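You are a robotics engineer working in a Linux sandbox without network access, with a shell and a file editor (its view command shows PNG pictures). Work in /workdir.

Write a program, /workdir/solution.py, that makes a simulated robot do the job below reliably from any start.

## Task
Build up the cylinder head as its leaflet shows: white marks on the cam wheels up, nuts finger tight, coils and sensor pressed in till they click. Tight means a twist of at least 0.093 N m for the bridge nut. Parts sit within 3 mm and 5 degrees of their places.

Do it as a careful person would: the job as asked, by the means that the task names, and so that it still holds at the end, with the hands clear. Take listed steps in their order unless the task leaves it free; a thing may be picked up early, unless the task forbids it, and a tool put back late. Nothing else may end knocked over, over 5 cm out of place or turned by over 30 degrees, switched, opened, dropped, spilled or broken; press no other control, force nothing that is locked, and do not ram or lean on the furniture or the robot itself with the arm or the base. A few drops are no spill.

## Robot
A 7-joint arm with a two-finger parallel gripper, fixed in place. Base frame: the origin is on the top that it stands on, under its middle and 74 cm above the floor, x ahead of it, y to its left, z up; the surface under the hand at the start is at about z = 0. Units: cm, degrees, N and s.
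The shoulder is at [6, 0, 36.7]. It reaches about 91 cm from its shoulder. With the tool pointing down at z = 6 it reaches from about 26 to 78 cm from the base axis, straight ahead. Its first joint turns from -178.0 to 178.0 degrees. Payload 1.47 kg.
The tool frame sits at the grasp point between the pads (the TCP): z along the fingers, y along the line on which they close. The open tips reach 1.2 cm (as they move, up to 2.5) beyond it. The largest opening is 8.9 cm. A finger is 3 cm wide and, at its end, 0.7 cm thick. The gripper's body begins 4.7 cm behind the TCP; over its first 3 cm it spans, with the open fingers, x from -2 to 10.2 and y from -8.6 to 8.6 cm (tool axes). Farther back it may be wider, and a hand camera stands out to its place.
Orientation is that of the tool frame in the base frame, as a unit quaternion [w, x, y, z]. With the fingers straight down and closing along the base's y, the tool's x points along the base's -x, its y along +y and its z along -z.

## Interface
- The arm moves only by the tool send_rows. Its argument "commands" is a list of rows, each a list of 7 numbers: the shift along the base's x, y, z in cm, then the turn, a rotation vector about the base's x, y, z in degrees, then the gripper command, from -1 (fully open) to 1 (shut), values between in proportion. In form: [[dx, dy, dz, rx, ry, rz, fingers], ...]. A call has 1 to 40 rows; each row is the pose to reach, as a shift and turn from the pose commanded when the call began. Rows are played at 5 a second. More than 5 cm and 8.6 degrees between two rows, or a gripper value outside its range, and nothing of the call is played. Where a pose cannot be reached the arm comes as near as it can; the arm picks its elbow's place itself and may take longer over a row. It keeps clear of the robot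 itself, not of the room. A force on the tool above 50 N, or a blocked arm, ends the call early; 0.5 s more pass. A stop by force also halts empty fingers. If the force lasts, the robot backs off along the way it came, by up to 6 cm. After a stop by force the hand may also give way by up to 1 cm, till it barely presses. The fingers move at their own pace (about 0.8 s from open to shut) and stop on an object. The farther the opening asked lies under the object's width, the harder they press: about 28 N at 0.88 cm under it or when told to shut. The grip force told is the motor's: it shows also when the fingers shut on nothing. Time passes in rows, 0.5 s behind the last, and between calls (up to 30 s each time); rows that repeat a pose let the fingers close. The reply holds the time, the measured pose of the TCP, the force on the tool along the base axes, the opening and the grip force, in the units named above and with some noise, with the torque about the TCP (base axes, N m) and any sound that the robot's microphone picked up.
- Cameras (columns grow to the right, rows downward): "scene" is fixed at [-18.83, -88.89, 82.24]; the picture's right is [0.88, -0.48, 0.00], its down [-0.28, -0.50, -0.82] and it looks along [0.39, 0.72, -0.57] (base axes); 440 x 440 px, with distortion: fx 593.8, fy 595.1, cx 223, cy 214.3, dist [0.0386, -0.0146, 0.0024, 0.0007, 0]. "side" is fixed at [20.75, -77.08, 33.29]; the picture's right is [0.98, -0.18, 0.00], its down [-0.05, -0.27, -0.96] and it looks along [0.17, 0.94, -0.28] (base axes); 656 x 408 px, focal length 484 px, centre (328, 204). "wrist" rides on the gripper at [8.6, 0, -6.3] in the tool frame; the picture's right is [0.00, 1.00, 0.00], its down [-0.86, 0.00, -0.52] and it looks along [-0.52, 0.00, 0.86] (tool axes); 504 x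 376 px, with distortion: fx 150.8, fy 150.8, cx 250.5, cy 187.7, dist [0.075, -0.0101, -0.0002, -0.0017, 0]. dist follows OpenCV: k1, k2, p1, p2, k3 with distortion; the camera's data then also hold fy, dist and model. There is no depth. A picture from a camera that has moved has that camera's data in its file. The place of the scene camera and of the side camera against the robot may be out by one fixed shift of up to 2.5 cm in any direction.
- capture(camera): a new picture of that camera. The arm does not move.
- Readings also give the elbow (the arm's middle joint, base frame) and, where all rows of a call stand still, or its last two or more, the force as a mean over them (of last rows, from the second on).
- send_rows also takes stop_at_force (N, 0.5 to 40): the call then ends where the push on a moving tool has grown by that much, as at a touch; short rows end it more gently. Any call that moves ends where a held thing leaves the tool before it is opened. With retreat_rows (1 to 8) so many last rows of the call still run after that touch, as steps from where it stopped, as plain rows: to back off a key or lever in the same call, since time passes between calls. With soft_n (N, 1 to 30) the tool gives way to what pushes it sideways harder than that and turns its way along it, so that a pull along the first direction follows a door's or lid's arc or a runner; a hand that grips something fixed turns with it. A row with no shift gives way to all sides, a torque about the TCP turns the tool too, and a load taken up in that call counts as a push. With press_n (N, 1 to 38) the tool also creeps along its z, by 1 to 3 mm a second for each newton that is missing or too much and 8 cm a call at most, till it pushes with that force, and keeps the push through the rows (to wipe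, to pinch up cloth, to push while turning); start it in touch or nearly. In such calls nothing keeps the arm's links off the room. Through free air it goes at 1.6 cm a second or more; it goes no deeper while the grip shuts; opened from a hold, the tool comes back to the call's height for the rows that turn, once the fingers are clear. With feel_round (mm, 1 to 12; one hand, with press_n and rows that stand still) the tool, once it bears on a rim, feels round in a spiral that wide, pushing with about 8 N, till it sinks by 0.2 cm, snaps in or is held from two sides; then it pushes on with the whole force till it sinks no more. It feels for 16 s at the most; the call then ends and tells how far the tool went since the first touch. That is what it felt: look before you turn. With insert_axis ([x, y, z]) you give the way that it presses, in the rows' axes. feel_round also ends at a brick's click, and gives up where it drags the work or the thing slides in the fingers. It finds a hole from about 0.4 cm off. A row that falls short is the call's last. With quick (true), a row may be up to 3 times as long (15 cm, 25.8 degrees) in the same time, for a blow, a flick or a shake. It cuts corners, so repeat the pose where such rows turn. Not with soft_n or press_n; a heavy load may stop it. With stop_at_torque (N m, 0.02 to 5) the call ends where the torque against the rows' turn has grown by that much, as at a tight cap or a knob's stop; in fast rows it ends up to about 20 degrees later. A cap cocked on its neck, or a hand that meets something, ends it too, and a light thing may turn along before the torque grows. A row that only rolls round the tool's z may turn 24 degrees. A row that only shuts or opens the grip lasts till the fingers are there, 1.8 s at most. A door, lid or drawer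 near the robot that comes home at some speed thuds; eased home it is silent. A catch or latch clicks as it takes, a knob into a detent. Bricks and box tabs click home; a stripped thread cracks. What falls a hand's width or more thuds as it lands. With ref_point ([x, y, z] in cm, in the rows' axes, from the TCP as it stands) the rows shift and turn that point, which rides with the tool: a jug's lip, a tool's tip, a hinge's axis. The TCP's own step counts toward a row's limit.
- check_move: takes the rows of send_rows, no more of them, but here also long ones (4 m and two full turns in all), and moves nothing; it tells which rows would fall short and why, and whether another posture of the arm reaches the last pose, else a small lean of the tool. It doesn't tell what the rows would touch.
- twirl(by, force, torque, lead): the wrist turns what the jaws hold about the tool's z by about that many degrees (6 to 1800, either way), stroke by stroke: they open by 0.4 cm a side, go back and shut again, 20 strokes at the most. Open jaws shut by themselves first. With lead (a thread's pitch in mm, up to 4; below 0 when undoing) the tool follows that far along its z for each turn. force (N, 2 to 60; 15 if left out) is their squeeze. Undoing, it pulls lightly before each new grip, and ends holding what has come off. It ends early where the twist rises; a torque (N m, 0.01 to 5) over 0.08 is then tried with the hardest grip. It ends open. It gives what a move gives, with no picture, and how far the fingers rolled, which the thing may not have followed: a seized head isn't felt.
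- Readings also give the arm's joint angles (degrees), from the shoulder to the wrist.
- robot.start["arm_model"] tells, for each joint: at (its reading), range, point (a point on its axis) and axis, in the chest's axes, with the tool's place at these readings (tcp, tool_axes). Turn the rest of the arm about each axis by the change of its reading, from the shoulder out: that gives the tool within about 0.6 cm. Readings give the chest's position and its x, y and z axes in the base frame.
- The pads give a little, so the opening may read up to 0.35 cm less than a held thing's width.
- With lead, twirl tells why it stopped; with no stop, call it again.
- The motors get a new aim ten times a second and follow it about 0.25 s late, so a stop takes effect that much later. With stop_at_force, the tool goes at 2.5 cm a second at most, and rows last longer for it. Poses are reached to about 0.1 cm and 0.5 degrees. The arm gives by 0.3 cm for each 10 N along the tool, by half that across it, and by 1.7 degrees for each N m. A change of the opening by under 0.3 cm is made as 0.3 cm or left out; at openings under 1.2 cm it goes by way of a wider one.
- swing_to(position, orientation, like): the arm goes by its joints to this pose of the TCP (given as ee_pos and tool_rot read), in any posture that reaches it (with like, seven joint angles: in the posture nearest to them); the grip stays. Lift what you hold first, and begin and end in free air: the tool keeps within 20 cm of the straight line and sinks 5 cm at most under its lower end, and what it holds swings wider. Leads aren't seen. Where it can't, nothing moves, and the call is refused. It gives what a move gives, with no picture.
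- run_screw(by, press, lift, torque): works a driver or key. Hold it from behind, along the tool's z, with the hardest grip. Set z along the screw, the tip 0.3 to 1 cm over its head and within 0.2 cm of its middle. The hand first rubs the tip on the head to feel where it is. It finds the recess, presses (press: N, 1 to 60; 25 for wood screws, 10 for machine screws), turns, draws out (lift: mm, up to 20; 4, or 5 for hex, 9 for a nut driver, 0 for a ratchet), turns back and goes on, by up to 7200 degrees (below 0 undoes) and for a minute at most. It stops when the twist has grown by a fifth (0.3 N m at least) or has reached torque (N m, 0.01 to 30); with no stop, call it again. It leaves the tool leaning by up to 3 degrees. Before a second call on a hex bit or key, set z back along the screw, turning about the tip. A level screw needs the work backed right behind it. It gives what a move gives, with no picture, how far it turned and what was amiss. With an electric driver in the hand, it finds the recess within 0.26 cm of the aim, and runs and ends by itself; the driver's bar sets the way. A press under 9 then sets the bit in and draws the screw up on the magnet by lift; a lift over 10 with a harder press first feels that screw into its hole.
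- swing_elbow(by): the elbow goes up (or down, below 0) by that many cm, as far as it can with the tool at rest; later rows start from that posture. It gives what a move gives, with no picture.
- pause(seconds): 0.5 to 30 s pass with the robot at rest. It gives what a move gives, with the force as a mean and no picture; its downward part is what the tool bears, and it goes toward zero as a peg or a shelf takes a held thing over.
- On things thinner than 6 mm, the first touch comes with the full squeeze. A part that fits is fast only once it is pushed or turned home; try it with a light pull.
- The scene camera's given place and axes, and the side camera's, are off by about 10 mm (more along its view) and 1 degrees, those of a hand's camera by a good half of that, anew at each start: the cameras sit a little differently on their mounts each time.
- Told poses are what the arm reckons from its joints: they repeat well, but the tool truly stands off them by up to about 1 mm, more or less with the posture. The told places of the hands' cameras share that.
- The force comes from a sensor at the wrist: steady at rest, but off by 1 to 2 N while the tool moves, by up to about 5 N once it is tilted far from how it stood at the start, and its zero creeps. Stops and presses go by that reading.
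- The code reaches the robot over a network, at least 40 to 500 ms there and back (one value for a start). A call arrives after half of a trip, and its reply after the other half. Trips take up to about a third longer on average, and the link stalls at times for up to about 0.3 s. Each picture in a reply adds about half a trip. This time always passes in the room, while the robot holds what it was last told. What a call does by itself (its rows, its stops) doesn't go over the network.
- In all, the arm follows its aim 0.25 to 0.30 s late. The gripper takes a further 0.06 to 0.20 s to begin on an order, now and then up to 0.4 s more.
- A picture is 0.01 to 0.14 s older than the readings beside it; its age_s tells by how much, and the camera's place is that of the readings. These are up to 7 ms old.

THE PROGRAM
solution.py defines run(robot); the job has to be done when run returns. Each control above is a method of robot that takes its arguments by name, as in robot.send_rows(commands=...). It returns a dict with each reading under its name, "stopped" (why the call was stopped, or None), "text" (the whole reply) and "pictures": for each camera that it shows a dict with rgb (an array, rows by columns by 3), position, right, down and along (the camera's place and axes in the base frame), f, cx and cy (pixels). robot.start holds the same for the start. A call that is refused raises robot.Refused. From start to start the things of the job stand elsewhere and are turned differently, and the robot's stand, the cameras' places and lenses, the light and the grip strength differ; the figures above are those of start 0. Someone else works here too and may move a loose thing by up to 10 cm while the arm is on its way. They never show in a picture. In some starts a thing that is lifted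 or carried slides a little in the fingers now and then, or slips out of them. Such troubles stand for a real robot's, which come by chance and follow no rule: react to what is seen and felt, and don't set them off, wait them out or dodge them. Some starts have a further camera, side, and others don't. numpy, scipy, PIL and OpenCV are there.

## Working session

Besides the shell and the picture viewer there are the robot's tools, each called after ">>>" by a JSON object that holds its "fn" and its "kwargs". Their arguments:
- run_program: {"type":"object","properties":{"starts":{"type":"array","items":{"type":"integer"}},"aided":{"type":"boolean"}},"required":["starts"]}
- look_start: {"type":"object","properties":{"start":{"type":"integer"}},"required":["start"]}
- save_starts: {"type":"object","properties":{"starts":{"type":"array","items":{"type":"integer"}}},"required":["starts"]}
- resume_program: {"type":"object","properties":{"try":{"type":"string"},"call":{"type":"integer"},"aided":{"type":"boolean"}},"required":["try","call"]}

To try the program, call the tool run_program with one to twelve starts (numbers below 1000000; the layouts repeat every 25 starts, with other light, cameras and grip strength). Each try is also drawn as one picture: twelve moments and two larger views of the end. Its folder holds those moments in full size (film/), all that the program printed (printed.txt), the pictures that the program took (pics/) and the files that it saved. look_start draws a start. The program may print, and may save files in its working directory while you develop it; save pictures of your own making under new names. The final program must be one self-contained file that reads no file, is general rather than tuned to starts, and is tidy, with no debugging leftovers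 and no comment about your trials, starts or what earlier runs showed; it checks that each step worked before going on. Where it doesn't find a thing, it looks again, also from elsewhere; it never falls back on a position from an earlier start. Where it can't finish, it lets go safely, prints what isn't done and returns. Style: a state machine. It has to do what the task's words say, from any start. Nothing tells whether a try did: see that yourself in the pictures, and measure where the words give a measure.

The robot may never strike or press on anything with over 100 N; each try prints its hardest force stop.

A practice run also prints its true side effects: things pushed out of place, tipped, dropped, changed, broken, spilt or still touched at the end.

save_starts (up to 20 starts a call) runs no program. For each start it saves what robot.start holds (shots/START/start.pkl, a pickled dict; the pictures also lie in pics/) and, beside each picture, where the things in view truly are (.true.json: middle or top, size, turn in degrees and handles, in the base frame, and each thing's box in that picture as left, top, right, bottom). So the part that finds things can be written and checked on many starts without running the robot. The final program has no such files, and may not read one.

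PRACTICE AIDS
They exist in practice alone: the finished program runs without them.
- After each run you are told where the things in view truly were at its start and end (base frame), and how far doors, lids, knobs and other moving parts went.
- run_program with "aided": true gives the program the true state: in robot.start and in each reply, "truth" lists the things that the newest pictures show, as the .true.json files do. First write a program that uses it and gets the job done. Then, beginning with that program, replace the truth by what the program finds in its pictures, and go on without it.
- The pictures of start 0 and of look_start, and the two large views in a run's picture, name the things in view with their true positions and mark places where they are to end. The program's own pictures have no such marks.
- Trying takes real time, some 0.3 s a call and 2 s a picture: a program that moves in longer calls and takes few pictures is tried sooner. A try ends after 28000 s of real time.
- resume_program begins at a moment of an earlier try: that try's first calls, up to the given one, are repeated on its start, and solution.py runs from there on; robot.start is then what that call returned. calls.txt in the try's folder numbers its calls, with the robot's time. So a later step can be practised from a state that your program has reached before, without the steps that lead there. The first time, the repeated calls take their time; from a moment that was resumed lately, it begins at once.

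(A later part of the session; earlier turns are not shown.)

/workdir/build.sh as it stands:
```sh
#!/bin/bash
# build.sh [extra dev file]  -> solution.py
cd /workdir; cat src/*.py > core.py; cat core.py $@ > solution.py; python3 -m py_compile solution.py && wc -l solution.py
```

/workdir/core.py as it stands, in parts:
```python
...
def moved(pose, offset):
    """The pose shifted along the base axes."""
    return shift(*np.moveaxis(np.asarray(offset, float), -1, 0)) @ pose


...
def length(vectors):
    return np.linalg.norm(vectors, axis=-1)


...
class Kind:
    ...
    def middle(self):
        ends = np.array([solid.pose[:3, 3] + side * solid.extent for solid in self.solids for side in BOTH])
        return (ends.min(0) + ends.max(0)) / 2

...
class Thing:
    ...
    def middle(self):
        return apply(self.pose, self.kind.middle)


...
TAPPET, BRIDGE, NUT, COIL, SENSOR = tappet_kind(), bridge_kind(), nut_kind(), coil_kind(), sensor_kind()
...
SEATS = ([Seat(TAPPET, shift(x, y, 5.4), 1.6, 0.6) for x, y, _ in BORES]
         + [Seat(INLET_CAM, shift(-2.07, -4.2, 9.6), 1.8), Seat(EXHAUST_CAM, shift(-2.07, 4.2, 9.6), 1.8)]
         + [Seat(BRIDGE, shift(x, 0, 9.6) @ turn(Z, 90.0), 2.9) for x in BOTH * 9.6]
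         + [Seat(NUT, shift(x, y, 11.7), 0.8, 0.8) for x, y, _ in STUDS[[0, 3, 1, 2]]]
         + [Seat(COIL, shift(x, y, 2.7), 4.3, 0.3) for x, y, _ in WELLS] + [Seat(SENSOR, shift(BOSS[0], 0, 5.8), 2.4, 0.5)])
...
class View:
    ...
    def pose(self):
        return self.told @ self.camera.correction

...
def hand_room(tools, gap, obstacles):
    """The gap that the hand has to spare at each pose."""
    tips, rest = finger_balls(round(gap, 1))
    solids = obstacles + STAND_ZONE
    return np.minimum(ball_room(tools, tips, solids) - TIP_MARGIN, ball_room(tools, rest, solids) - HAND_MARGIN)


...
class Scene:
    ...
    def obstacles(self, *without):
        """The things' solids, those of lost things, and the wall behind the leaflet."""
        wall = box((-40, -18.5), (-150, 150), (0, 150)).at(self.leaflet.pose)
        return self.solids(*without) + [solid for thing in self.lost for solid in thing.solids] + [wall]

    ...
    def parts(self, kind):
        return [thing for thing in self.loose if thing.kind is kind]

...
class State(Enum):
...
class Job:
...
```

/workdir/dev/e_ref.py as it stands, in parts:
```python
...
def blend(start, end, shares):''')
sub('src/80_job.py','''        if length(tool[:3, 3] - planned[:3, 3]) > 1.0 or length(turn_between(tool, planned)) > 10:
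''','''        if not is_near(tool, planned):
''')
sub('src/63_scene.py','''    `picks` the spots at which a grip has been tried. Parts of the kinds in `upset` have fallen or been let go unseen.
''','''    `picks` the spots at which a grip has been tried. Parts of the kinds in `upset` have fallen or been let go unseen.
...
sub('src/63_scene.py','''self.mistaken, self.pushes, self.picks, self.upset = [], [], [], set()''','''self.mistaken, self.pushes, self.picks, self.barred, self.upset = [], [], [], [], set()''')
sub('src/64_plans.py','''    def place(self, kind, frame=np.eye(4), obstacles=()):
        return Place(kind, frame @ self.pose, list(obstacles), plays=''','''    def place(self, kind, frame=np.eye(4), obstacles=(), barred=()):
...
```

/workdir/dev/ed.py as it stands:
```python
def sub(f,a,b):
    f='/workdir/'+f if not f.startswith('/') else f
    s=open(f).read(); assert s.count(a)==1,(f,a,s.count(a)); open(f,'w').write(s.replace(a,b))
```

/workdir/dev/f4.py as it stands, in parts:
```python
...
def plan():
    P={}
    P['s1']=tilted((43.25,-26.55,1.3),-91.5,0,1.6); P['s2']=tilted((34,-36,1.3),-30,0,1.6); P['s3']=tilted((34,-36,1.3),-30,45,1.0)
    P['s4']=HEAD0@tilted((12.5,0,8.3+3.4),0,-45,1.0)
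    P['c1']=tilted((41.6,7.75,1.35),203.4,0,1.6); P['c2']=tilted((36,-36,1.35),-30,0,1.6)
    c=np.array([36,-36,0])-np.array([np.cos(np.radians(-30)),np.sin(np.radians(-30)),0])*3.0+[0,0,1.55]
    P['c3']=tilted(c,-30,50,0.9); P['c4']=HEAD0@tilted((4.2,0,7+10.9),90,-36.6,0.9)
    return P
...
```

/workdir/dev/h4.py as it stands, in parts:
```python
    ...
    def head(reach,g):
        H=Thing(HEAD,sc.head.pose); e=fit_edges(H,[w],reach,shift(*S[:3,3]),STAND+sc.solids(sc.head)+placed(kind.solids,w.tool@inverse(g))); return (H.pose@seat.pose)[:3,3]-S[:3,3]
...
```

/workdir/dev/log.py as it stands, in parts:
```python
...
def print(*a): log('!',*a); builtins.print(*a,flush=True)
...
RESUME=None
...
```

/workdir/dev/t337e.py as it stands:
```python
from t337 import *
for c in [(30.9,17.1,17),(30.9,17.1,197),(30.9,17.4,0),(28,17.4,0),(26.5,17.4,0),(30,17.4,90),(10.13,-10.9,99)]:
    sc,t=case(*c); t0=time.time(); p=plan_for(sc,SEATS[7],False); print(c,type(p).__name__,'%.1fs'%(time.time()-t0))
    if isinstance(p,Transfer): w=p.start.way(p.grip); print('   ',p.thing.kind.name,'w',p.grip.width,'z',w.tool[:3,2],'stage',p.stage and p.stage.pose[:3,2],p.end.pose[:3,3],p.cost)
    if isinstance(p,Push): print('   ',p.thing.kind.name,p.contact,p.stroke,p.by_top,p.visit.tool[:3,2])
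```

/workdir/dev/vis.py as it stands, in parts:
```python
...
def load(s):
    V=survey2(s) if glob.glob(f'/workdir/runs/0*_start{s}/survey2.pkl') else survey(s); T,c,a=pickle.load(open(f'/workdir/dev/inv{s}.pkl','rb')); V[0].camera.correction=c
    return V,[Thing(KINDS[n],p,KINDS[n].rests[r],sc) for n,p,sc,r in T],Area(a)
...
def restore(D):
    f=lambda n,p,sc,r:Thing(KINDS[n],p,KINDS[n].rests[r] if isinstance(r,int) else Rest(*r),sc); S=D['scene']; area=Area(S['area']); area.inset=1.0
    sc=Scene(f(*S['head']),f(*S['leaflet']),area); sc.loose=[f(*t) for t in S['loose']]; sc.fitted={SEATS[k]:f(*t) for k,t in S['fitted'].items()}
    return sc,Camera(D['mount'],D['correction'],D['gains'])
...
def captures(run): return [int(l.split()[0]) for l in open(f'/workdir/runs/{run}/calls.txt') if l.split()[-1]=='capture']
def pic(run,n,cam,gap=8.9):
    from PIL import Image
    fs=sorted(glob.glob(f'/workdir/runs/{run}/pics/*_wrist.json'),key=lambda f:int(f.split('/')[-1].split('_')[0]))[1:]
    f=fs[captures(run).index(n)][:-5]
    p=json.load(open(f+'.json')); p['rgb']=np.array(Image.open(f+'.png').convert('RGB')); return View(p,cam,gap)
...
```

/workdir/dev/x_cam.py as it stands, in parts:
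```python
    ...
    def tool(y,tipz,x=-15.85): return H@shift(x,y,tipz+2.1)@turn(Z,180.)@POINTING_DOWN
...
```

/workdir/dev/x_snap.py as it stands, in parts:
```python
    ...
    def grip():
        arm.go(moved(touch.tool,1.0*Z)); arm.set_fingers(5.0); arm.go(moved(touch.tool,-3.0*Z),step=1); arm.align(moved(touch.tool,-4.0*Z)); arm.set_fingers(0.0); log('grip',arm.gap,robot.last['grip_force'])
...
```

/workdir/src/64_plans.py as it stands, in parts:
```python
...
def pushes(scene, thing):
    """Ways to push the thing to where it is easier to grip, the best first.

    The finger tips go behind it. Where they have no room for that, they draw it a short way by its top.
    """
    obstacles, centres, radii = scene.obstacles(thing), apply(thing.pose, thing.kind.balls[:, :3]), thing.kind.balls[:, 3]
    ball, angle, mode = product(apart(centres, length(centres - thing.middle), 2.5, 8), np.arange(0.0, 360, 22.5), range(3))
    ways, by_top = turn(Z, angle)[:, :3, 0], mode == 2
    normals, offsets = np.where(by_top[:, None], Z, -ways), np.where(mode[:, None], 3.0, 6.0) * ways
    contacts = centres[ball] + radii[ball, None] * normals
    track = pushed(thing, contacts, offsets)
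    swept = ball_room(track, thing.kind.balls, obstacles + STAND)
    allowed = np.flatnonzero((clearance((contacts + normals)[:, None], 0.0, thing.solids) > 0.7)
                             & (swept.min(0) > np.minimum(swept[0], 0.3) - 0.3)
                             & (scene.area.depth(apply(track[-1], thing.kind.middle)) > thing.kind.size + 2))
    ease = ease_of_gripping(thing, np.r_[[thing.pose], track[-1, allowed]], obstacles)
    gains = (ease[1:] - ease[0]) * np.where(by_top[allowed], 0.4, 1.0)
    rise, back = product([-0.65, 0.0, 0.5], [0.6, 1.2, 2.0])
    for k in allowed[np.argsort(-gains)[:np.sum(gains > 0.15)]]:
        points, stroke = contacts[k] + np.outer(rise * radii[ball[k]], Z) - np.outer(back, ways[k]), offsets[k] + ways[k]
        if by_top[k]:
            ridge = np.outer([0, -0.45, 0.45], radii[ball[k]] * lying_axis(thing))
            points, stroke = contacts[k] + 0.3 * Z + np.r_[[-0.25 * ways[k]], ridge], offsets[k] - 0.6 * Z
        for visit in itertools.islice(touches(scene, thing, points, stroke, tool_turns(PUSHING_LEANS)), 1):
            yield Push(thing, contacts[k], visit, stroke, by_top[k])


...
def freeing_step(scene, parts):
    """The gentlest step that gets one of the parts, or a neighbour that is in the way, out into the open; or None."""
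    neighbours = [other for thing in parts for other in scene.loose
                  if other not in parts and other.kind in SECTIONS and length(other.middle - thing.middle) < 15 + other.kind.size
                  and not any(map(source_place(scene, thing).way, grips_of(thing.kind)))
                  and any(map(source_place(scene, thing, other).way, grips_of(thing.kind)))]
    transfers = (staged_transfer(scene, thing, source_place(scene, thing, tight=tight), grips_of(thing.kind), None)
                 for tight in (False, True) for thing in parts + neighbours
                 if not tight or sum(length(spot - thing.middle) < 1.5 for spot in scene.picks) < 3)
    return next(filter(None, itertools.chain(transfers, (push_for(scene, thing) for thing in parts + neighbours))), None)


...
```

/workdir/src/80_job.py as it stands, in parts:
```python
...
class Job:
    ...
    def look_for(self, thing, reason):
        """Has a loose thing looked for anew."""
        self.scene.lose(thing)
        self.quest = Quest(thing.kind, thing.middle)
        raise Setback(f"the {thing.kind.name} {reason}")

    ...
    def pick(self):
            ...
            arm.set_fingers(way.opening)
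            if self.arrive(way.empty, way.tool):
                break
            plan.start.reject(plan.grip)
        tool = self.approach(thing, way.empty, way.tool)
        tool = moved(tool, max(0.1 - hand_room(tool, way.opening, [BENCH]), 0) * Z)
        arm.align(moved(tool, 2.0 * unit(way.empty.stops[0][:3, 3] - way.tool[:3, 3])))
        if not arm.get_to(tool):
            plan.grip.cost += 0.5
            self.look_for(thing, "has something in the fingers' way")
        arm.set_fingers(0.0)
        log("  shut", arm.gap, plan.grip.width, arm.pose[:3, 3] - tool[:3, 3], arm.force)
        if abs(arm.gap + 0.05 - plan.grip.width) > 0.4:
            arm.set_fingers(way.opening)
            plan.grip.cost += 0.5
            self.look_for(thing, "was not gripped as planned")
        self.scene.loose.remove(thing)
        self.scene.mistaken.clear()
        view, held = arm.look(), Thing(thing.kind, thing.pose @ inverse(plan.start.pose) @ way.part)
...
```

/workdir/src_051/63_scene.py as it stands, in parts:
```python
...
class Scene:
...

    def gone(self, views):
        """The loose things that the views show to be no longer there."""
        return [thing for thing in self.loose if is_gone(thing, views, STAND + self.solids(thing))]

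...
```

```bash
cd /workdir/dev && python3 - <<'EOF'
from ed import sub
sub('src/64_plans.py','''contacts[k] + 0.3 * Z + np.r_[[-0.25 * ways[k]], ridge], offsets[k] - 0.6 * Z''','''contacts[k] + 0.4 * Z + np.r_[[-0.25 * ways[k]], ridge], offsets[k] - 0.7 * Z''')
EOF
cd .. && ./build.sh dev/log.py && cd dev && OMP_NUM_THREADS=1 python3 t337e.py; cd ..; grep -n "held thing\|stopped" runs/051_start337/calls.txt | head; awk 'NR>560 && NR<720' runs/051_start337/calls.txt | awk '{printf "%s:%s:%s ", $1,$2,$4}' | head -c 3000; echo; tail -c 600 runs/051_start337/calls.txt; cat runs/052_start331/log.txt | grep -n -B3 -A12 "has something" | head -90 | cut -c1-170
```

```text
3067 solution.py
(30.9, 17.1, 17) Push 13.8s
    tappet [30.87 17.2   2.7 ] [ 1.15 -2.77 -0.7 ] True [ 0.    0.77 -0.64]
(30.9, 17.1, 197) Push 8.8s
    tappet [30.93 17.    2.7 ] [ 1.15 -2.77 -0.7 ] True [ 0.    0.77 -0.64]
(30.9, 17.4, 0) Push 13.3s
    tappet [30.9 17.5  2.7] [ 1.15 -2.77 -0.7 ] True [ 0.    0.77 -0.64]
(28, 17.4, 0) NoneType 13.6s
(26.5, 17.4, 0) NoneType 14.8s
(30, 17.4, 90) NoneType 15.2s
(10.13, -10.9, 99) Transfer 3.5s
    coil w 2.0 z [-0.11  0.25 -0.96] stage [1.   0.   0.06] [ 6.7  26.81  0.95] 2.0859548659460643
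561:800.4:send_rows 562:803.2:swing_to 563:805.4:swing_to 564:806.9:swing_to 565:806.9:check_move 566:809.1:send_rows 567:813.0:send_rows 568:814.1:pause 569:814.2:capture 570:815.6:send_rows 571:817.3:send_rows 572:821.4:swing_to 573:821.5:check_move 574:825.1:send_rows 575:829.1:send_rows 576:830.2:pause 577:830.3:capture 578:831.8:send_rows 579:833.2:send_rows 580:836.9:send_rows 581:840.7:swing_to 582:840.8:check_move 583:841.9:pause 584:842.0:capture 585:846.5:send_rows 586:849.1:send_rows 587:850.2:pause 588:850.3:capture 589:851.9:send_rows 590:853.0:pause 591:853.8:send_rows 592:854.9:pause 593:855.7:send_rows 594:856.8:pause 595:859.0:send_rows 596:860.5:send_rows 597:861.6:pause 598:861.7:capture 599:862.8:send_rows 600:864.2:send_rows 601:865.4:send_rows 602:866.5:pause 603:866.6:capture 604:868.2:swing_to 605:869.8:pause 606:869.9:check_move 607:870.9:send_rows 608:872.7:send_rows 609:875.3:swing_to 610:876.4:pause 611:876.5:capture 612:878.2:swing_to 613:879.3:pause 614:879.4:capture 615:880.7:swing_to 616:881.8:pause 617:881.9:capture 618:886.9:swing_to 619:888.0:pause 620:888.1:capture 621:889.3:swing_to 622:890.4:pause 623:890.5:capture 624:893.7:swing_to 625:895.6:swing_to 626:897.4:swing_to 627:899.4:swing_to 628:899.5:check_move 629:903.7:send_rows 630:907.3:send_rows 631:908.4:pause 632:908.5:capture 633:910.0:send_rows 634:911.6:send_rows 635:914.1:swing_to 636:915.7:swing_to 637:917.2:swing_to 638:919.7:swing_to 639:919.8:check_move 640:922.0:send_rows 641:926.0:send_rows 642:927.1:pause 643:927.2:capture 644:929.5:send_rows 645:931.1:send_rows 646:932.6:swing_to 647:934.8:swing_to 648:937.3:swing_to 649:939.2:swing_to 650:941.0:swing_to 651:941.1:check_move 652:943.3:send_rows 653:947.3:send_rows 654:948.5:pause 655:948.5:capture 656:950.2:send_rows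 657:951.8:send_rows 658:954.3:swing_to 659:956.7:swing_to 660:959.2:swing_to 661:959.3:check_move 662:961.5:send_rows 663:965.5:send_rows 664:966.6:pause 665:966.7:capture 666:968.4:send_rows 667:970.0:send_rows 668:974.3:send_rows 669:976.2:swing_to 670:978.1:swing_to 671:978.2:check_move 672:979.3:pause 673:979.4:capture 674:982.9:send_rows 675:985.9:send_rows 676:987.0:pause 677:987.0:capture 678:988.6:send_rows 679:989.7:pause 680:990.7:send_rows 681:991.8:pause 682:992.6:send_rows 683:993.7:pause 684:996.1:send_rows 685:997.8:send_rows 686:998.8:pause 687:998.9:capture 688:1000.0:send_rows 689:1001.4:send_rows 690:1003.2:send_rows 691:1004.3:pause 692:1004.4:capture 693:1007.3:swing_to 694:1008.8:swing_to 695:1010.1:swing_to 696:1011.4:swing_to 697:1012.7:swing_to 698:1014.0:swing_to 699:1016.0:swing_to 700:1016.0:check_move 701:1017.1:pause 702:1017.2:capture 703:1020.0:send_rows 704:1022.1:send_rows 705:1023.1:pause 706:1023.2:capture 707:1024.4:send_rows 708:1025.5:pause 709:1026.3:send_rows 710:1027.4:pause 711:1028.2:send_rows 712:1029.3:pause 713:1033.0:send_rows 714:1034.4:send_rows 715:1036.6:send_rows 716:1037.8:send_rows 717:1038.9:pause 718:1039.0:capture 719:104
to
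871 1316.7 s pause
872 1316.8 s capture
873 1319.0 s swing_to
874 1319.1 s check_move
875 1321.5 s send_rows
876 1325.5 s send_rows
877 1326.6 s pause
878 1326.7 s capture
879 1328.3 s send_rows
880 1330.2 s send_rows
881 1333.4 s swing_to
882 1333.5 s check_move
883 1335.8 s send_rows
884 1339.6 s send_rows
885 1340.7 s pause
886 1340.8 s capture
887 1342.2 s send_rows
888 1343.9 s send_rows
889 1345.8 s swing_to
890 1345.9 s check_move
891 1347.5 s send_rows
892 1351.3 s send_rows
893 1352.4 s pause
894 1352.5 s capture
895 1354.2 s send_rows
896 1355.6 s send_rows
897 1365.5 s send_rows
243-  confirm 0.74 0.39 [29.7 30.4 0.98] [0.02 -0.02 -0.00] 
244-  confirm 0.70 0.54 [29.7 30.4 0.98] [0.02 0.02 -0.00] 
245-  short [0.01 0.05 1.94] [0.40 0.90 0.00] [-0.02 0.03 0.01]
246:! pick: the bridge has something in the fingers' way
247-RECOVER #877 t1183 cpu58 m211
248-CHOOSE #881 t1187 cpu58 m211
249-SEARCH #881 t1187 cpu58 m211
250-  scene 5 tap:0.83 coi:0.76 cam:0.66 inl:1.00 exh:1.00 coi:0.69 sen:0.70 bri:0.70 tap:1.00 nut:0.79
251-CHOOSE #902 t1213 cpu59 m211
252-EXAMINE #902 t1213 cpu59 m211
253-  first 90.00 0.90 [0.09 0.16 -0.09]
254-  examined bridge 4 tilt 90.00 score 0.88 [29.8 30.5 0.98] 
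255-CHOOSE #934 t1266 cpu61 m211
256-  plan 10 bridge [29.8 30.5 0.98] STAGE t40 h0.0 4.12 w 2.00 lean 0 50
257-PICK #934 t1266 cpu61 m211
258-  confirm 0.74 0.38 [29.7 30.5 0.98] [-0.04 0.01 0.00] 
259-  confirm 0.71 0.54 [29.7 30.4 0.98] [-0.01 -0.02 0.00] 
260-  short [0.08 0.10 1.78] [1.30 2.80 -0.60] [-0.05 0.12 0.10]
261:! pick: the bridge has something in the fingers' way
262-RECOVER #950 t1289 cpu61 m211
263-CHOOSE #954 t1293 cpu61 m211
264-SEARCH #954 t1293 cpu61 m211
265-  scene 5 tap:0.83 coi:0.76 cam:0.66 inl:1.00 exh:1.00 coi:0.69 sen:0.70 bri:0.70 tap:1.00 nut:0.79
266-CHOOSE #975 t1318 cpu62 m211
267-EXAMINE #975 t1318 cpu62 m211
268-  first 90.00 0.88 [0.35 0.33 -0.09]
269-  examined bridge 4 tilt 90.00 score 0.87 [29.8 30.5 0.98] 
270-CHOOSE #1007 t1371 cpu64 m211
271-  plan 10 bridge [29.8 30.5 0.98] STAGE t40 h0.0 4.39 w 2.00 lean 0 50
272-PICK #1007 t1371 cpu65 m211
273-  confirm 0.72 0.39 [29.7 30.4 0.98] [-0.11 -0.09 0.00] 
274-  confirm 0.70 0.58 [29.7 30.4 0.98] [0.04 0.06 0.00] 
275-  short [0.03 0.05 2.01] [1.30 1.40 1.20] [-0.03 0.06 0.11]
276:! pick: the bridge has something in the fingers' way
277-RECOVER #1023 t1394 cpu65 m211
278-CHOOSE #1027 t1398 cpu65 m211
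279-SEARCH #1027 t1398 cpu65 m211
280-  scene 5 tap:0.83 coi:0.76 cam:0.66 inl:1.00 exh:1.00 coi:0.69 sen:0.70 bri:0.70 tap:1.00 nut:0.79
281-CHOOSE #1048 t1424 cpu66 m211
282-EXAMINE #1048 t1424 cpu66 m211
283-  first 90.00 0.28 [0.32 0.33 -0.09]
284-  examined bridge 4 tilt 90.00 score 0.86 [29.8 30.5 0.98] 
285-CHOOSE #1080 t1476 cpu67 m211
286-  plan 10 bridge [29.8 30.5 0.98] STAGE t40 h0.0 4.38 w 2.00 lean 0 50
287-PICK #1080 t1476 cpu68 m211
288-  confirm 0.73 0.39 [29.7 30.4 0.98] [-0.07 -0.05 0.00] 
289-  confirm 0.69 0.50 [29.7 30.4 0.98] [-0.00 0.02 0.00] 
290-  short [0.02 0.13 1.80] [1.80 1.80 1.50] [-0.09 0.08 0.13]
291:! pick: the bridge has something in the fingers' way
292-RECOVER #1096 t1500 cpu68 m211
293-CHOOSE #1100 t1504 cpu68 m211
294-SEARCH #1100 t1504 cpu68 m211
295-  scene 5 tap:0.83 coi:0.76 cam:0.66 inl:1.00 exh:1.00 coi:0.69 sen:0.70 bri:0.69 tap:1.00 nut:0.79
296-CHOOSE #1121 t1530 cpu69 m211
297-EXAMINE #1121 t1530 cpu69 m211
298-  first 90.00 0.91 [0.12 0.18 -0.09]
299-  examined bridge 4 tilt 90.00 score 0.88 [29.8 30.5 0.98] 
300-CHOOSE #1153 t1583 cpu70 m211
301-  plan 10 bridge [29.8 30.5 0.98] STAGE t40 h0.0 4.89 w 2.00 lean 0 50
302-PICK #1153 t1583 cpu71 m211
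303-  confirm 0.74 0.40 [29.7 30.4 0.98] [-0.10 -0.04 0.00] 
304-  confirm 0.70 0.60 [29.7 30.4 0.98] [0.04 0.01 0.00] 
305-  short [0.06 0.04 1.93] [1.80 2.00 0.70] [-0.05 0.09 0.14]
306:! pick: the bridge has something in the fingers' way
307-RECOVER #1169 t1606 cpu72 m211
308-CHOOSE #1173 t1610 cpu72 m211
309-SEARCH #1173 t1610 cpu72 m211
310-  scene 5 tap:0.83 coi:0.76 cam:0.66 inl:1.00 exh:1.00 coi:0.69 sen:0.70 bri:0.66 tap:1.00 nut:0.79
311-CHOOSE #1194 t1635 cpu72 m211
312-EXAMINE #1194 t1635 cpu72 m211
313-  first 90.00 0.89 [-0.03 0.11 -0.09]
314-  examined bridge 4 tilt 90.00 score 0.86 [29.8 30.5 0.98] 
315-CHOOSE #1226 t1687 cpu74 m211
316-  plan 10 bridge [29.8 30.5 0.98] STAGE t40 h0.0 4.89 w 2.00 lean 0 50
317-PICK #1226 t1687 cpu75 m211
318-  confirm 0.74 0.38 [29.7 30.4 0.98] [-0.09 -0.07 0.00] 
319-  confirm 0.71 0.59 [29.7 30.4 0.98] [0.05 0.03 0.00] 
320-  short [0.02 0.03 2.01] [0.80 1.40 0.30] [0.04 0.07 0.08]
321:! pick: the bridge has something in the fingers' way
322-RECOVER #1242 t1711 cpu75 m211
323-CHOOSE #1246 t1714 cpu75 m211
324-SEARCH #1246 t1714 cpu75 m211
325-  scene 5 tap:0.83 coi:0.76 cam:0.66 inl:1.00 exh:1.00 coi:0.69 sen:0.70 bri:0.70 tap:1.00 nut:0.79
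326-CHOOSE #1267 t1741 cpu76 m211
327-EXAMINE #1267 t1741 cpu76 m211
328-  first 90.00 0.30 [0.37 0.35 -0.09]
329-  examined bridge 4 tilt 90.00 score 0.87 [29.7 30.5 0.98] 
330-CHOOSE #1299 t1792 cpu77 m211
331-  plan 10 bridge [29.7 30.5 0.98] STAGE t40 h0.0 5.23 w 2.00 lean 15 52
332-PICK #1299 t1792 cpu78 m211
```

```bash
cd /workdir && grep -n -A22 "def get_to\|def feel" src/70_arm.py | cut -c1-160; sed -n 332,375p runs/052_start331/log.txt | cut -c1-170; cat > dev/t331d.py <<'EOF'
from vis import *
from PIL import Image
C=captures('052_start331'); D=pickle.load(open('../runs/052_start331/state934.pkl','rb')); sc,cam=restore(D)
ns=[n for n in C if 934<n<951][-1:]+[n for n in C if 1007<n<1024][-1:]+[n for n in C if 1226<n<1243][-1:]
ims=[]
for n in ns:
    v=pic('052_start331',n,cam,3.8); T=moved(v.tool,-1.0*Z); obs=sc.obstacles(*[t for t in sc.parts(BRIDGE) if abs(t.middle[1]-30.4)<2])
    print(n,v.tool[:3,3],v.tool[:3,0],v.tool[:3,2],hand_room(T,3.8,obs)); ims.append(v.rgb)
for t in sc.loose: print(t.kind.name,t.middle)
Image.fromarray(np.hstack(ims)).save('../v/a.png')
EOF
cd dev && python3 t331d.py
```

```text
67:    def feel(self, *stops, force=5.0, step=0.2):
68-        """Goes slowly through the stops till it touches something; tells whether it did."""
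69-        return not self.line(*stops, step=step, stop_at_force=force)
70-
71:    def get_to(self, target):
72-        """Feels its way to a pose; tells whether it got there, or at least nearly, before it touched something."""
73-        if self.feel(target, force=4, step=0.25):
74-            log("  short", self.pose[:3, 3] - target[:3, 3], self.force, self.torque)
75-            if length(self.pose[:3, 3] - target[:3, 3]) > 0.35:
76-                return False
77-            self.go(moved(self.pose, 0.12 * Z))
78-        return True
79-
80-    def press(self, force):
81-        """Pushes down harder and harder, till a part clicks home, the force is reached or the tool slides; then eases off.
82-
83-        The arm yields sideways under the load, which would cock the part, so the tool is steered back each time.
84-        """
85-        start = self.pose
86-        for _ in range(22):
87-            off = (self.pose - start)[:3, 3]
88-            if self.clicked or self.force[2] > force or off[2] < -1.5:
89-                break
90-            if not self.sweep(moved(self.pose, np.outer(np.linspace(0, 1, 8), -off * [1, 1, 0] - 0.16 * Z))):
91-                break
92-            log_last = off, self.force
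93-        log("  push", (self.pose - start)[:3, 3], self.force, self.clicked, locals().get("log_last"))
PICK #1299 t1792 cpu78 m211
  confirm 0.74 0.37 [29.7 30.4 0.98] [-0.02 -0.04 0.00] 
  confirm 0.69 0.49 [29.7 30.5 0.98] [0.00 0.04 0.00] 
  shut 2.09 2.00 [0.01 0.02 0.01] [0.70 -0.30 0.20]
  hand ref 1318 0.54 2.09 
CARRY #1321 t1822 cpu78 m211
  hand now 1323 0.55 2.09 
SET_DOWN #1326 t1826 cpu78 m211
  hand now 1330 0.35 2.09 
  down [0.01 -0.02 -0.02] stopped in row 12: the force on the tool changed by as much as was asked; the commanded pose now lies on the row's line, as far along as the too
CHOOSE #1342 t1850 cpu78 m211
SEARCH #1342 t1850 cpu78 m211
  scene 5 tap:0.83 coi:0.76 cam:0.66 inl:1.00 exh:1.00 coi:0.69 sen:0.70 bri:0.76 tap:1.00 nut:0.79
CHOOSE #1360 t1871 cpu79 m211
EXAMINE #1360 t1871 cpu79 m211
  first 180.00 0.96 [0.02 0.05 -0.00]
  examined bridge 5 tilt 0.00 score 0.79 [10.87 44.2 1.07] 
CHOOSE #1401 t1939 cpu81 m211
  plan 10 bridge [10.87 44.2 1.07]  0.67 w 2.00 lean 0 0
PICK #1401 t1939 cpu81 m211
  confirm 0.82 0.98 [10.86 44.1 1.07] [-0.01 -0.08 0.00] 
  confirm 0.79 0.99 [10.88 44.2 1.08] [0.02 0.03 0.00] 
  shut 2.00 2.00 [0.02 -0.02 -0.00] [0.10 -0.50 1.20]
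  hand ref 1420 0.66 2.00 
CARRY #1423 t1967 cpu81 m211
  hand now 1425 0.61 2.00 
INSERT #1427 t1970 cpu81 m211
  hand now 1429 0.63 2.00 
  hand now 1433 0.64 2.00 
  head 0.56 [-0.00 0.00 0.07] 
  lowered True -0.06 [-2.10 -2.10 7.40] 2.00
CHECK #1440 t1990 cpu81 m211
  head 0.66 [-0.03 -0.04 0.04] 
  check 1 0.78 [0.03 -0.02 0.08] 0.00 
READ_MARKS #1442 t1991 cpu81 m211
  mark in -1.42 0.76 
  mark ex -5.23 0.79 
TURN_CAM #1451 t2002 cpu81 m211
  holding 6.25 [2.40 -1.60 0.20] 0.00
  mark ex -5.58 0.75 
READ_MARKS #1470 t2026 cpu82 m211
  mark in -1.55 0.77 
  mark ex -1.16 0.84 
TURN_CAM #1479 t2037 cpu82 m211
943 [29.65 30.4   6.88] [0.86 0.52 0.01] [ 0.01 -0.   -1.  ] -0.1781429400349317
1016 [29.64 30.38  6.88] [0.86 0.52 0.  ] [ 0. -0. -1.] -0.1919996470171148
1235 [29.62 30.37  6.86] [ 0.86  0.52 -0.  ] [-0. -0. -1.] -0.20952052896565787
tappet tray [ 24.5  -23.05   0.75]
coil board [ 42.54 -23.09   1.8 ]
coil [ 58.61 -23.55   1.34]
coil [43.59 -3.09  1.34]
sensor [ 35.44 -40.33   1.3 ]
bridge [32.72 25.46  1.07]
nut [ 43.82 -42.59   0.68]
nut [31.15 -7.13  0.68]
nut [ 15.1  -37.74   0.68]
nut [ 49.59 -15.31   0.68]
camshaft rack [39.1  39.33  2.  ]
bridge [29.75 30.45  0.98]
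```

View /workdir/v/a.png

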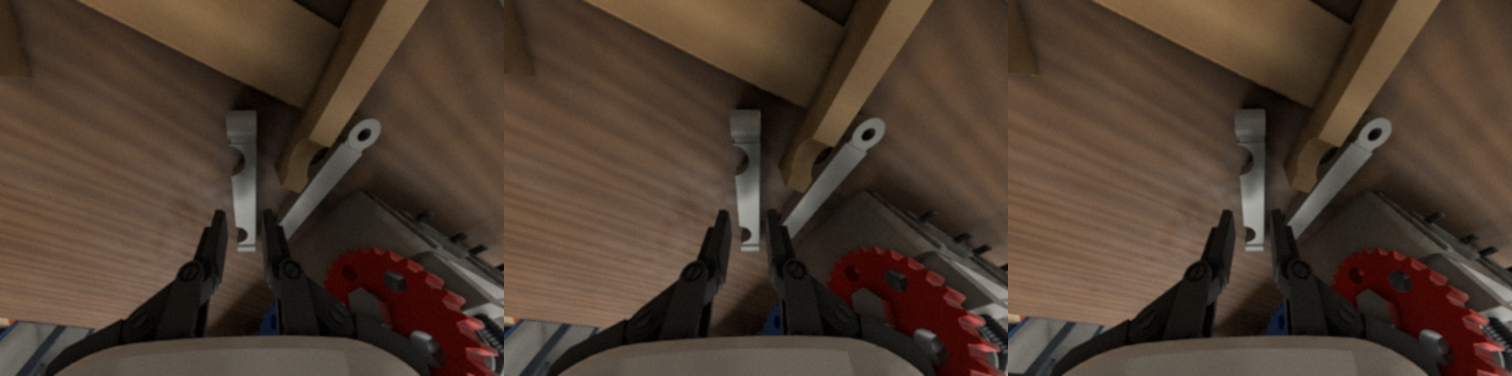

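```bash
cd /workdir/dev && python3 - <<'EOF'
from ed import sub
sub('src/80_job.py','''            plan.grip.cost += 0.5
            self.look_for(thing, "has something in the fingers' way")''','''            plan.grip.cost += 0.5
            self.scene.barred += [tool] * (self.scene.tries_at(thing) > 1)
            self.look_for(thing, "has something in the fingers' way")''')
sub('src/64_plans.py','''if not tight or sum(length(spot - thing.middle) < 1.5 for spot in scene.picks) < 3)''','''if not tight or scene.tries_at(thing) < 3)''')
sub('src/63_scene.py','''    def gone(self, views):''','''    def tries_at(self, thing):
        """How often a grip has been tried where the thing lies."""
        return sum(length(spot - thing.middle) < 1.5 for spot in self.picks)

    def gone(self, views):''')
EOF
grep -n -A4 "^def is_near" ../src/*.py | cut -c1-170; cat > mkstate.py <<'EOF'
from vis import *
def make(src,gap,spot,out):
    D=pickle.load(open(src,'rb')); sc,cam=restore(D); S=D['scene']
    S['loose']=[t for t in S['loose'] if t[0]!='tappet']
    proto=next(iter(S['fitted'].values()))
    S['fitted']={k:('tappet',sc.head.pose@SEATS[k].pose,1.0,0) for k in range(8) if length((sc.head.pose@SEATS[k].pose)[:2,3]-gap)>1}
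    D['quest']=('tappet',np.array(spot,float),0); print(len(S['fitted'])); pickle.dump(D,open(out,'wb'))
make('../runs/052_start331/state483.pkl',[32.2,3.9],[8,-33,10],'A_state700.pkl')
make('../runs/052_start337/state476.pkl',[32.2,23.9],[31,18,10],'B_state760.pkl')
EOF
python3 mkstate.py; cd ..; awk 'NR>718 && NR<800' runs/051_start337/calls.txt | awk '{printf "%s:%s:%s ", $1,$2,$4}'; echo; grep -E "^(700|699|701) " runs/051_start331/calls.txt; grep -E "^(440|441|442|457|458) " runs/052_start337/calls.txt; grep -n "#441\|#458\|#415" -A2 runs/052_start337/log.txt | cut -c1-150; grep -n "plan \|^!" runs/052_start337/log.txt | cut -c1-150
```

```text
../src/10_geometry.py:46:def is_near(pose, other):
../src/10_geometry.py-47-    return length((pose - other)[:3, 3]) < 1.0 and length(turn_between(pose, other)) < 10
../src/10_geometry.py-48-
../src/10_geometry.py-49-
../src/10_geometry.py-50-def blend(start, end, shares):
7
7
719:1045.6:check_move 720:1046.5:send_rows 721:1048.1:send_rows 722:1050.0:swing_to 723:1051.1:pause 724:1051.2:capture 725:1053.4:swing_to 726:1054.5:pause 727:1054.6:capture 728:1056.8:swing_to 729:1057.9:pause 730:1058.0:capture 731:1060.3:swing_to 732:1061.4:pause 733:1061.5:capture 734:1064.5:swing_to 735:1067.5:swing_to 736:1068.6:pause 737:1068.7:capture 738:1070.8:swing_to 739:1070.9:check_move 740:1073.3:send_rows 741:1077.2:send_rows 742:1078.3:pause 743:1078.4:capture 744:1079.8:send_rows 745:1081.7:send_rows 746:1085.1:swing_to 747:1085.2:check_move 748:1087.5:send_rows 749:1091.3:send_rows 750:1092.4:pause 751:1092.5:capture 752:1094.7:send_rows 753:1096.3:send_rows 754:1098.7:swing_to 755:1101.6:swing_to 756:1103.8:swing_to 757:1103.9:check_move 758:1108.5:send_rows 759:1112.5:send_rows 760:1113.6:pause 761:1113.7:capture 762:1115.2:send_rows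 763:1116.8:send_rows 764:1127.5:check_move 765:1128.3:send_rows 766:1130.2:swing_to 767:1132.0:swing_to 768:1133.8:swing_to 769:1135.7:swing_to 770:1136.8:pause 771:1136.9:capture 772:1139.0:swing_to 773:1140.1:pause 774:1140.2:capture 775:1142.2:swing_to 776:1143.3:pause 777:1143.4:capture 778:1146.8:swing_to 779:1148.0:pause 780:1148.1:capture 781:1151.8:swing_to 782:1155.5:swing_to 783:1156.6:pause 784:1156.7:capture 785:1159.4:swing_to 786:1161.3:swing_to 787:1161.5:check_move 788:1165.5:send_rows 789:1169.3:send_rows 790:1170.4:pause 791:1170.5:capture 792:1172.0:send_rows 793:1173.6:send_rows 794:1176.3:swing_to 795:1179.1:swing_to 796:1180.6:swing_to 797:1180.8:check_move 798:1183.7:send_rows 799:1187.8:send_rows 
699 949.2 s pause
700 949.3 s capture
701 952.8 s swing_to
440 597.5 s check_move
441 598.8 s send_rows
442 600.8 s send_rows
457 623.4 s pause
458 623.5 s capture
130:READ_MARKS #415 t566 cpu38 m203
131:CHOOSE #415 t566 cpu38 m203
132-  plan 7 tappet [14.80 -5.50 1.30]  4.16 w 2.80 lean 30 30
133:PICK #415 t566 cpu39 m203
134-  confirm 0.77 0.98 [14.91 -5.51 1.30] [0.11 -0.01 0.00] 
135-  confirm 0.72 0.79 [14.87 -5.52 1.30] [-0.03 -0.01 0.00] 
--
141:CHOOSE #441 t599 cpu39 m203
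142:SEARCH #441 t599 cpu39 m203
143-  scene 5 tap:0.83 coi:0.79 cam:0.60 inl:0.68 exh:0.69 coi:0.79 sen:0.64 bri:0.75 tap:0.59 nut:0.83
144:CHOOSE #458 t623 cpu40 m203
145:EXAMINE #458 t623 cpu40 m203
146-  ends 0.06 0.06
147-  first 90.00 0.43 [-0.58 0.01 0.10]
5:  plan 0 tappet [43.2 -19.72 1.30]  1.23 w 2.80 lean 0 0
23:  plan 1 tappet [37.9 11.81 1.30]  1.26 w 2.80 lean 0 0
41:  plan 2 tappet [32.1 -19.95 1.30]  1.23 w 2.80 lean 0 0
59:  plan 3 tappet [32.9 -11.83 1.30]  1.31 w 2.80 lean 0 0
77:  plan 4 tappet [34.6 -2.34 1.30]  1.24 w 2.80 lean 0 0
95:  plan 5 tappet [28.2 12.03 1.30]  1.32 w 2.80 lean 0 0
113:  plan 6 tappet [21.4 -0.05 2.30]  2.37 w 2.80 lean 0 0
132:  plan 7 tappet [14.80 -5.50 1.30]  4.16 w 2.80 lean 30 30
139:! pick: the arm was stopped: stopped in row 5: the held thing left the tool; the commanded pose is now the measured one
151:! choose: the tappet cannot be taken to its seat
163:! choose: the tappet cannot be taken to its seat
175:! choose: the tappet cannot be taken to its seat
187:! choose: the tappet cannot be taken to its seat
189:! Not done: not fitted: tappet, inlet camshaft, exhaust camshaft, bridge, bridge, nut, nut, nut, nut, coil, coil, sensor
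```

```bash
cd /workdir && cp runs/052_start337/state441.pkl dev/C_state441.pkl && mv dev/B_state760.pkl dev/B_state724.pkl && cat > dev/x_res.py <<'EOF'

_run,_choose=run,Job.choose
def _stop(s): return State.FINISH if all(seat in s.scene.fitted for seat in SEATS[:8]) else _choose(s)
Job.choose=_stop
def run(robot):
    global RESUME
    t=robot.start['time_s']; RESUME='/workdir/dev/'+('C_state441.pkl' if t<750 else 'A_state700.pkl' if t<1000 else 'B_state724.pkl')
    _run(robot)
EOF
./build.sh dev/log.py dev/x_res.py
```

```text
3080 solution.py
```

>>> {"fn": "resume_program", "kwargs": {"try": "051_start337", "call": 724}}

```text
start 337: the program ran to its end; ended at 1532 s after 316 calls; force stops 0; side effects: none; picture: runs/053_start337/film.png
truly, at the start (base frame, cm): cylinder head middle [28.0, 28.3, 6.3], turned -90.0 degrees; bucket tappet middle [14.7, -5.5, 1.3], turned 37.0 degrees; bucket tappet middle [21.5, 0.0, 2.3], turned 90.0 degrees; bucket tappet middle [28.2, 12.1, 1.3], turned -151.0 degrees; bucket tappet middle [43.2, -19.7, 1.3], turned 139.0 degrees; bucket tappet middle [34.6, -2.1, 1.3], turned 99.0 degrees; bucket tappet middle [37.9, 11.9, 1.3], turned -16.0 degrees; bucket tappet middle [33.1, -11.8, 1.3], turned -88.0 degrees; bucket tappet middle [32.2, -19.9, 1.3], turned 17.0 degrees; inlet camshaft middle [34.5, 69.1, 4.0], turned -106.0 degrees; exhaust camshaft middle [43.3, 66.5, 4.0], turned -106.0 degrees; bearing bridge middle [24.3, 74.5, 1.1], turned -175.0 degrees; bearing bridge middle [12.4, 52.1, 1.1], turned -18.0 degrees; bridge nut middle [56.5, 0.9, 0.7], turned -111.0 degrees; bridge nut middle [52.3, -5.7, 0.7], turned -59.0 degrees; bridge nut middle [48.3, -19.8, 0.7], turned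 -152.0 degrees
truly, at the end (base frame, cm): cylinder head middle [28.0, 28.3, 6.3], turned -90.0 degrees; bucket tappet middle [23.8, 23.9, 6.7], turned 87.0 degrees; bucket tappet middle [32.2, 23.9, 6.7], turned -167.0 degrees; bucket tappet middle [32.2, 27.7, 6.7], turned 72.0 degrees; bucket tappet middle [23.8, 36.1, 6.7], turned -82.0 degrees; bucket tappet middle [23.8, 27.7, 6.7], turned 178.0 degrees; bucket tappet middle [23.8, 32.3, 6.7], turned -18.0 degrees; bucket tappet middle [32.2, 32.3, 6.7], turned -168.0 degrees; bucket tappet middle [32.2, 36.1, 6.7], turned 78.0 degrees; inlet camshaft middle [34.5, 69.1, 4.0], turned -106.0 degrees; exhaust camshaft middle [43.3, 66.5, 4.0], turned -106.0 degrees; bearing bridge middle [24.3, 74.5, 1.1], turned -175.0 degrees; bearing bridge middle [12.4, 52.1, 1.1], turned -18.0 degrees; bridge nut middle [56.5, 0.9, 0.7], turned -111.0 degrees; bridge nut middle [52.3, -5.7, 0.7], turned -59.0 degrees; bridge nut middle [48.3, -19.8, 0.7], turned -152.0 degrees
push: the tappet was pushed out, to be gripped
pick: the tappet lies differently
Not done: not fitted: inlet camshaft, exhaust camshaft, bridge, bridge, nut, nut, nut, nut, coil, coil, sensor
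```

>>> {"fn": "resume_program", "kwargs": {"try": "052_start337", "call": 441}}

```text
start 337: the program ran to its end; ended at 981 s after 257 calls; force stops 0; side effects: none; picture: runs/054_start337/film.png
truly, at the start (base frame, cm): cylinder head middle [28.0, 28.3, 6.3], turned -90.0 degrees; bucket tappet middle [14.7, -5.5, 1.3], turned 37.0 degrees; bucket tappet middle [21.5, 0.0, 2.3], turned 90.0 degrees; bucket tappet middle [28.2, 12.1, 1.3], turned -151.0 degrees; bucket tappet middle [43.2, -19.7, 1.3], turned 139.0 degrees; bucket tappet middle [34.6, -2.1, 1.3], turned 99.0 degrees; bucket tappet middle [37.9, 11.9, 1.3], turned -16.0 degrees; bucket tappet middle [33.1, -11.8, 1.3], turned -88.0 degrees; bucket tappet middle [32.2, -19.9, 1.3], turned 17.0 degrees; inlet camshaft middle [34.5, 69.1, 4.0], turned -106.0 degrees; exhaust camshaft middle [43.3, 66.5, 4.0], turned -106.0 degrees; bearing bridge middle [24.3, 74.5, 1.1], turned -175.0 degrees; bearing bridge middle [12.4, 52.1, 1.1], turned -18.0 degrees; bridge nut middle [56.5, 0.9, 0.7], turned -111.0 degrees; bridge nut middle [52.3, -5.7, 0.7], turned -59.0 degrees; bridge nut middle [48.3, -19.8, 0.7], turned -152.0 degrees
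truly, at the end (base frame, cm): cylinder head middle [28.0, 28.3, 6.3], turned -90.0 degrees; bucket tappet middle [32.2, 23.9, 6.7], turned 145.0 degrees; bucket tappet middle [23.8, 23.9, 6.7], turned 174.0 degrees; bucket tappet middle [32.2, 27.7, 6.7], turned -13.0 degrees; bucket tappet middle [23.8, 36.1, 6.7], turned -118.0 degrees; bucket tappet middle [23.8, 27.7, 6.7], turned -164.0 degrees; bucket tappet middle [32.2, 36.1, 6.7], turned 47.0 degrees; bucket tappet middle [32.2, 32.3, 6.7], turned 11.0 degrees; bucket tappet middle [23.8, 32.3, 6.7], turned -96.0 degrees; inlet camshaft middle [34.5, 69.1, 4.0], turned -106.0 degrees; exhaust camshaft middle [43.3, 66.5, 4.0], turned -106.0 degrees; bearing bridge middle [24.3, 74.5, 1.1], turned -175.0 degrees; bearing bridge middle [12.4, 52.1, 1.1], turned -18.0 degrees; bridge nut middle [56.5, 0.9, 0.7], turned -111.0 degrees; bridge nut middle [52.3, -5.7, 0.7], turned -59.0 degrees; bridge nut middle [48.3, -19.8, 0.7], turned -152.0 degrees
pick: the tappet seems to have been moved
Not done: not fitted: inlet camshaft, exhaust camshaft, bridge, bridge, nut, nut, nut, nut, coil, coil, sensor
```

>>> {"fn": "resume_program", "kwargs": {"try": "051_start331", "call": 700}}

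```text
start 331: the program ran to its end; ended at 1208 s after 179 calls; force stops 0; side effects: none; picture: runs/055_start331/film.png
truly, at the start (base frame, cm): cylinder head middle [28.0, 8.3, 6.3], turned -90.0 degrees; bucket tappet middle [37.6, -8.0, 1.3], turned 97.0 degrees; bucket tappet middle [34.1, -27.3, 1.3], turned 127.0 degrees; bucket tappet middle [34.7, -18.7, 1.3], turned 111.0 degrees; bucket tappet middle [14.7, -27.4, 1.3], turned -53.0 degrees; bucket tappet middle [43.5, 18.3, 1.3], turned -17.0 degrees; bucket tappet middle [42.7, 10.9, 1.3], turned 42.0 degrees; bucket tappet middle [30.4, -38.9, 1.3], turned -10.0 degrees; bucket tappet middle [18.6, -8.9, 1.3], turned -151.0 degrees; inlet camshaft middle [10.2, 30.0, 2.3], turned 4.0 degrees; exhaust camshaft middle [53.6, 48.0, 2.2], turned 96.0 degrees; bearing bridge middle [18.5, 46.5, 1.1], turned 150.0 degrees; bearing bridge middle [32.7, 25.6, 1.1], turned 95.0 degrees; bridge nut middle [49.6, -15.2, 0.7], turned 155.0 degrees; bridge nut middle [31.1, -7.1, 0.7], turned 10.0 degrees; bridge nut middle [15.1, -37.7, 0.7], turned -171.0 degrees
truly, at the end (base frame, cm): cylinder head middle [28.0, 8.3, 6.3], turned -90.0 degrees; bucket tappet middle [32.2, 7.7, 6.7], turned -74.0 degrees; bucket tappet middle [32.2, 16.1, 6.7], turned -157.0 degrees; bucket tappet middle [23.8, 7.7, 6.7], turned -176.0 degrees; bucket tappet middle [32.2, 3.9, 6.7], turned -28.0 degrees; bucket tappet middle [23.8, 16.1, 6.7], turned 113.0 degrees; bucket tappet middle [32.2, 12.3, 6.7], turned -100.0 degrees; bucket tappet middle [23.8, 12.3, 6.7], turned 107.0 degrees; bucket tappet middle [23.8, 3.9, 6.7], turned -15.0 degrees; inlet camshaft middle [10.2, 30.0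, 2.3], turned 4.0 degrees; exhaust camshaft middle [53.6, 48.0, 2.2], turned 96.0 degrees; bearing bridge middle [18.5, 46.5, 1.1], turned 150.0 degrees; bridge nut middle [49.6, -15.2, 0.7], turned 155.0 degrees; bridge nut middle [31.1, -7.1, 0.7], turned 10.0 degrees; bridge nut middle [15.1, -37.7, 0.7], turned -171.0 degrees; bridge nut middle [43.8, -42.5, 0.7], turned -62.0 degrees
pick: the tappet is out of reach
Not done: not fitted: inlet camshaft, exhaust camshaft, bridge, bridge, nut, nut, nut, nut, coil, coil, sensor
```

```bash
cd /workdir && for r in 053_start337 054_start337 055_start331; do echo == $r; grep -E "plan |^!|Traceback|examined|ends|pushed|check|refused|short" runs/$r/log.txt | cut -c1-170; done; python3 - <<'EOF'
import glob,cv2,numpy as np
ims=[]
for r in ('053_start337','054_start337','055_start331'):
    f=sorted(glob.glob(f'/workdir/runs/{r}/pics/*_wrist.png'),key=lambda f:int(f.split('/')[-1].split('_')[0]))[-1]
    ims.append(cv2.resize(cv2.imread(f)[60:300,150:350],None,fx=2.5,fy=2.5,interpolation=cv2.INTER_CUBIC))
cv2.imwrite('/workdir/v/a.png',np.hstack(ims))
EOF
```

```text
== 053_start337
  ends 0.06 0.06
  ends 0.03 0.06
  examined tappet 3 tilt 90.00 score 0.44 [30.8 17.11 1.40] 
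  plan push tappet [30.8 17.11 1.40] [30.9 17.01 2.70] [1.15 -2.77 -0.70] 50 5.21 top
  pushed [1.10 -2.86 -0.90] [-0.40 0.00 -0.10] None
! push: the tappet was pushed out, to be gripped
  ends 0.06 0.06
  ends 0.02 0.12
  examined tappet 4 tilt 90.00 score 0.45 [31.4 15.88 1.40] 
  plan 7 tappet [31.4 15.88 1.40] STAGE t90 h0.0 6.54 w 2.60 lean 30 0
    refused swing_to it found no way there; nothing moved
    refused swing_to it found no way there; nothing moved
  ends 0.06 0.06
  ends 0.04 0.03
  examined tappet 5 tilt 90.00 score 0.46 [1.00 36.0 1.40] 
  plan 7 tappet [1.00 36.0 1.40] STAGE t0 h0.0 5.01 w 2.80 lean 30 60
! pick: the tappet lies differently
  plan 7 tappet [1.30 36.0 1.40] STAGE t0 h0.0 5.02 w 2.80 lean 30 60
  plan 7 tappet [1.93 36.1 1.30]  1.24 w 2.80 lean 0 0
  check 1 0.84 [-0.01 0.03 0.04] 0.00 
! Not done: not fitted: inlet camshaft, exhaust camshaft, bridge, bridge, nut, nut, nut, nut, coil, coil, sensor
== 054_start337
  ends 0.27 0.06
  ends 0.06 0.06
  examined tappet 3 tilt 180.00 score 0.86 [15.70 -3.85 1.30] 
  plan 7 tappet [15.70 -3.85 1.30] STAGE t90 h0.0 7.06 w 2.80 lean 30 60
! pick: the tappet seems to have been moved
  plan 7 tappet [15.70 -3.86 1.30] STAGE t90 h0.0 7.06 w 2.80 lean 30 60
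  ends 0.06 0.06
  ends 0.10 0.02
  examined tappet 5 tilt 90.00 score 0.41 [2.04 46.1 1.40] 
  plan 7 tappet [2.04 46.1 1.40] STAGE t0 h0.0 4.96 w 2.80 lean 60 30
  plan 7 tappet [1.93 43.6 1.30]  1.24 w 2.80 lean 0 0
  check 1 0.83 [-0.02 0.00 -0.04] 0.00 
! Not done: not fitted: inlet camshaft, exhaust camshaft, bridge, bridge, nut, nut, nut, nut, coil, coil, sensor
== 055_start331
  ends 0.06 0.06
  ends 0.06 0.09
  examined tappet 5 tilt 90.00 score 0.34 [2.01 -38.4 1.40] 
  plan 7 tappet [2.01 -38.4 1.40] STAGE t0 h0.0 5.65 w 2.80 lean 30 60
    check_move: would fall short: row 3 (row 3: joint 7 at its end (1 is at the shoulder); short by 3.1 cm and 0.0 degrees; another posture of the arm reaches the last po
! pick: the tappet is out of reach
  plan 7 tappet [2.01 -38.4 1.40] STAGE t0 h0.0 5.69 w 2.80 lean 60 30
  plan 7 tappet [1.93 -38.3 1.30]  1.37 w 2.80 lean 0 0
  check 1 0.57 [0.02 0.05 -0.32] 0.00 
  check 2 0.64 [0.07 0.08 -0.11] 0.00 
! Not done: not fitted: inlet camshaft, exhaust camshaft, bridge, bridge, nut, nut, nut, nut, coil, coil, sensor
```

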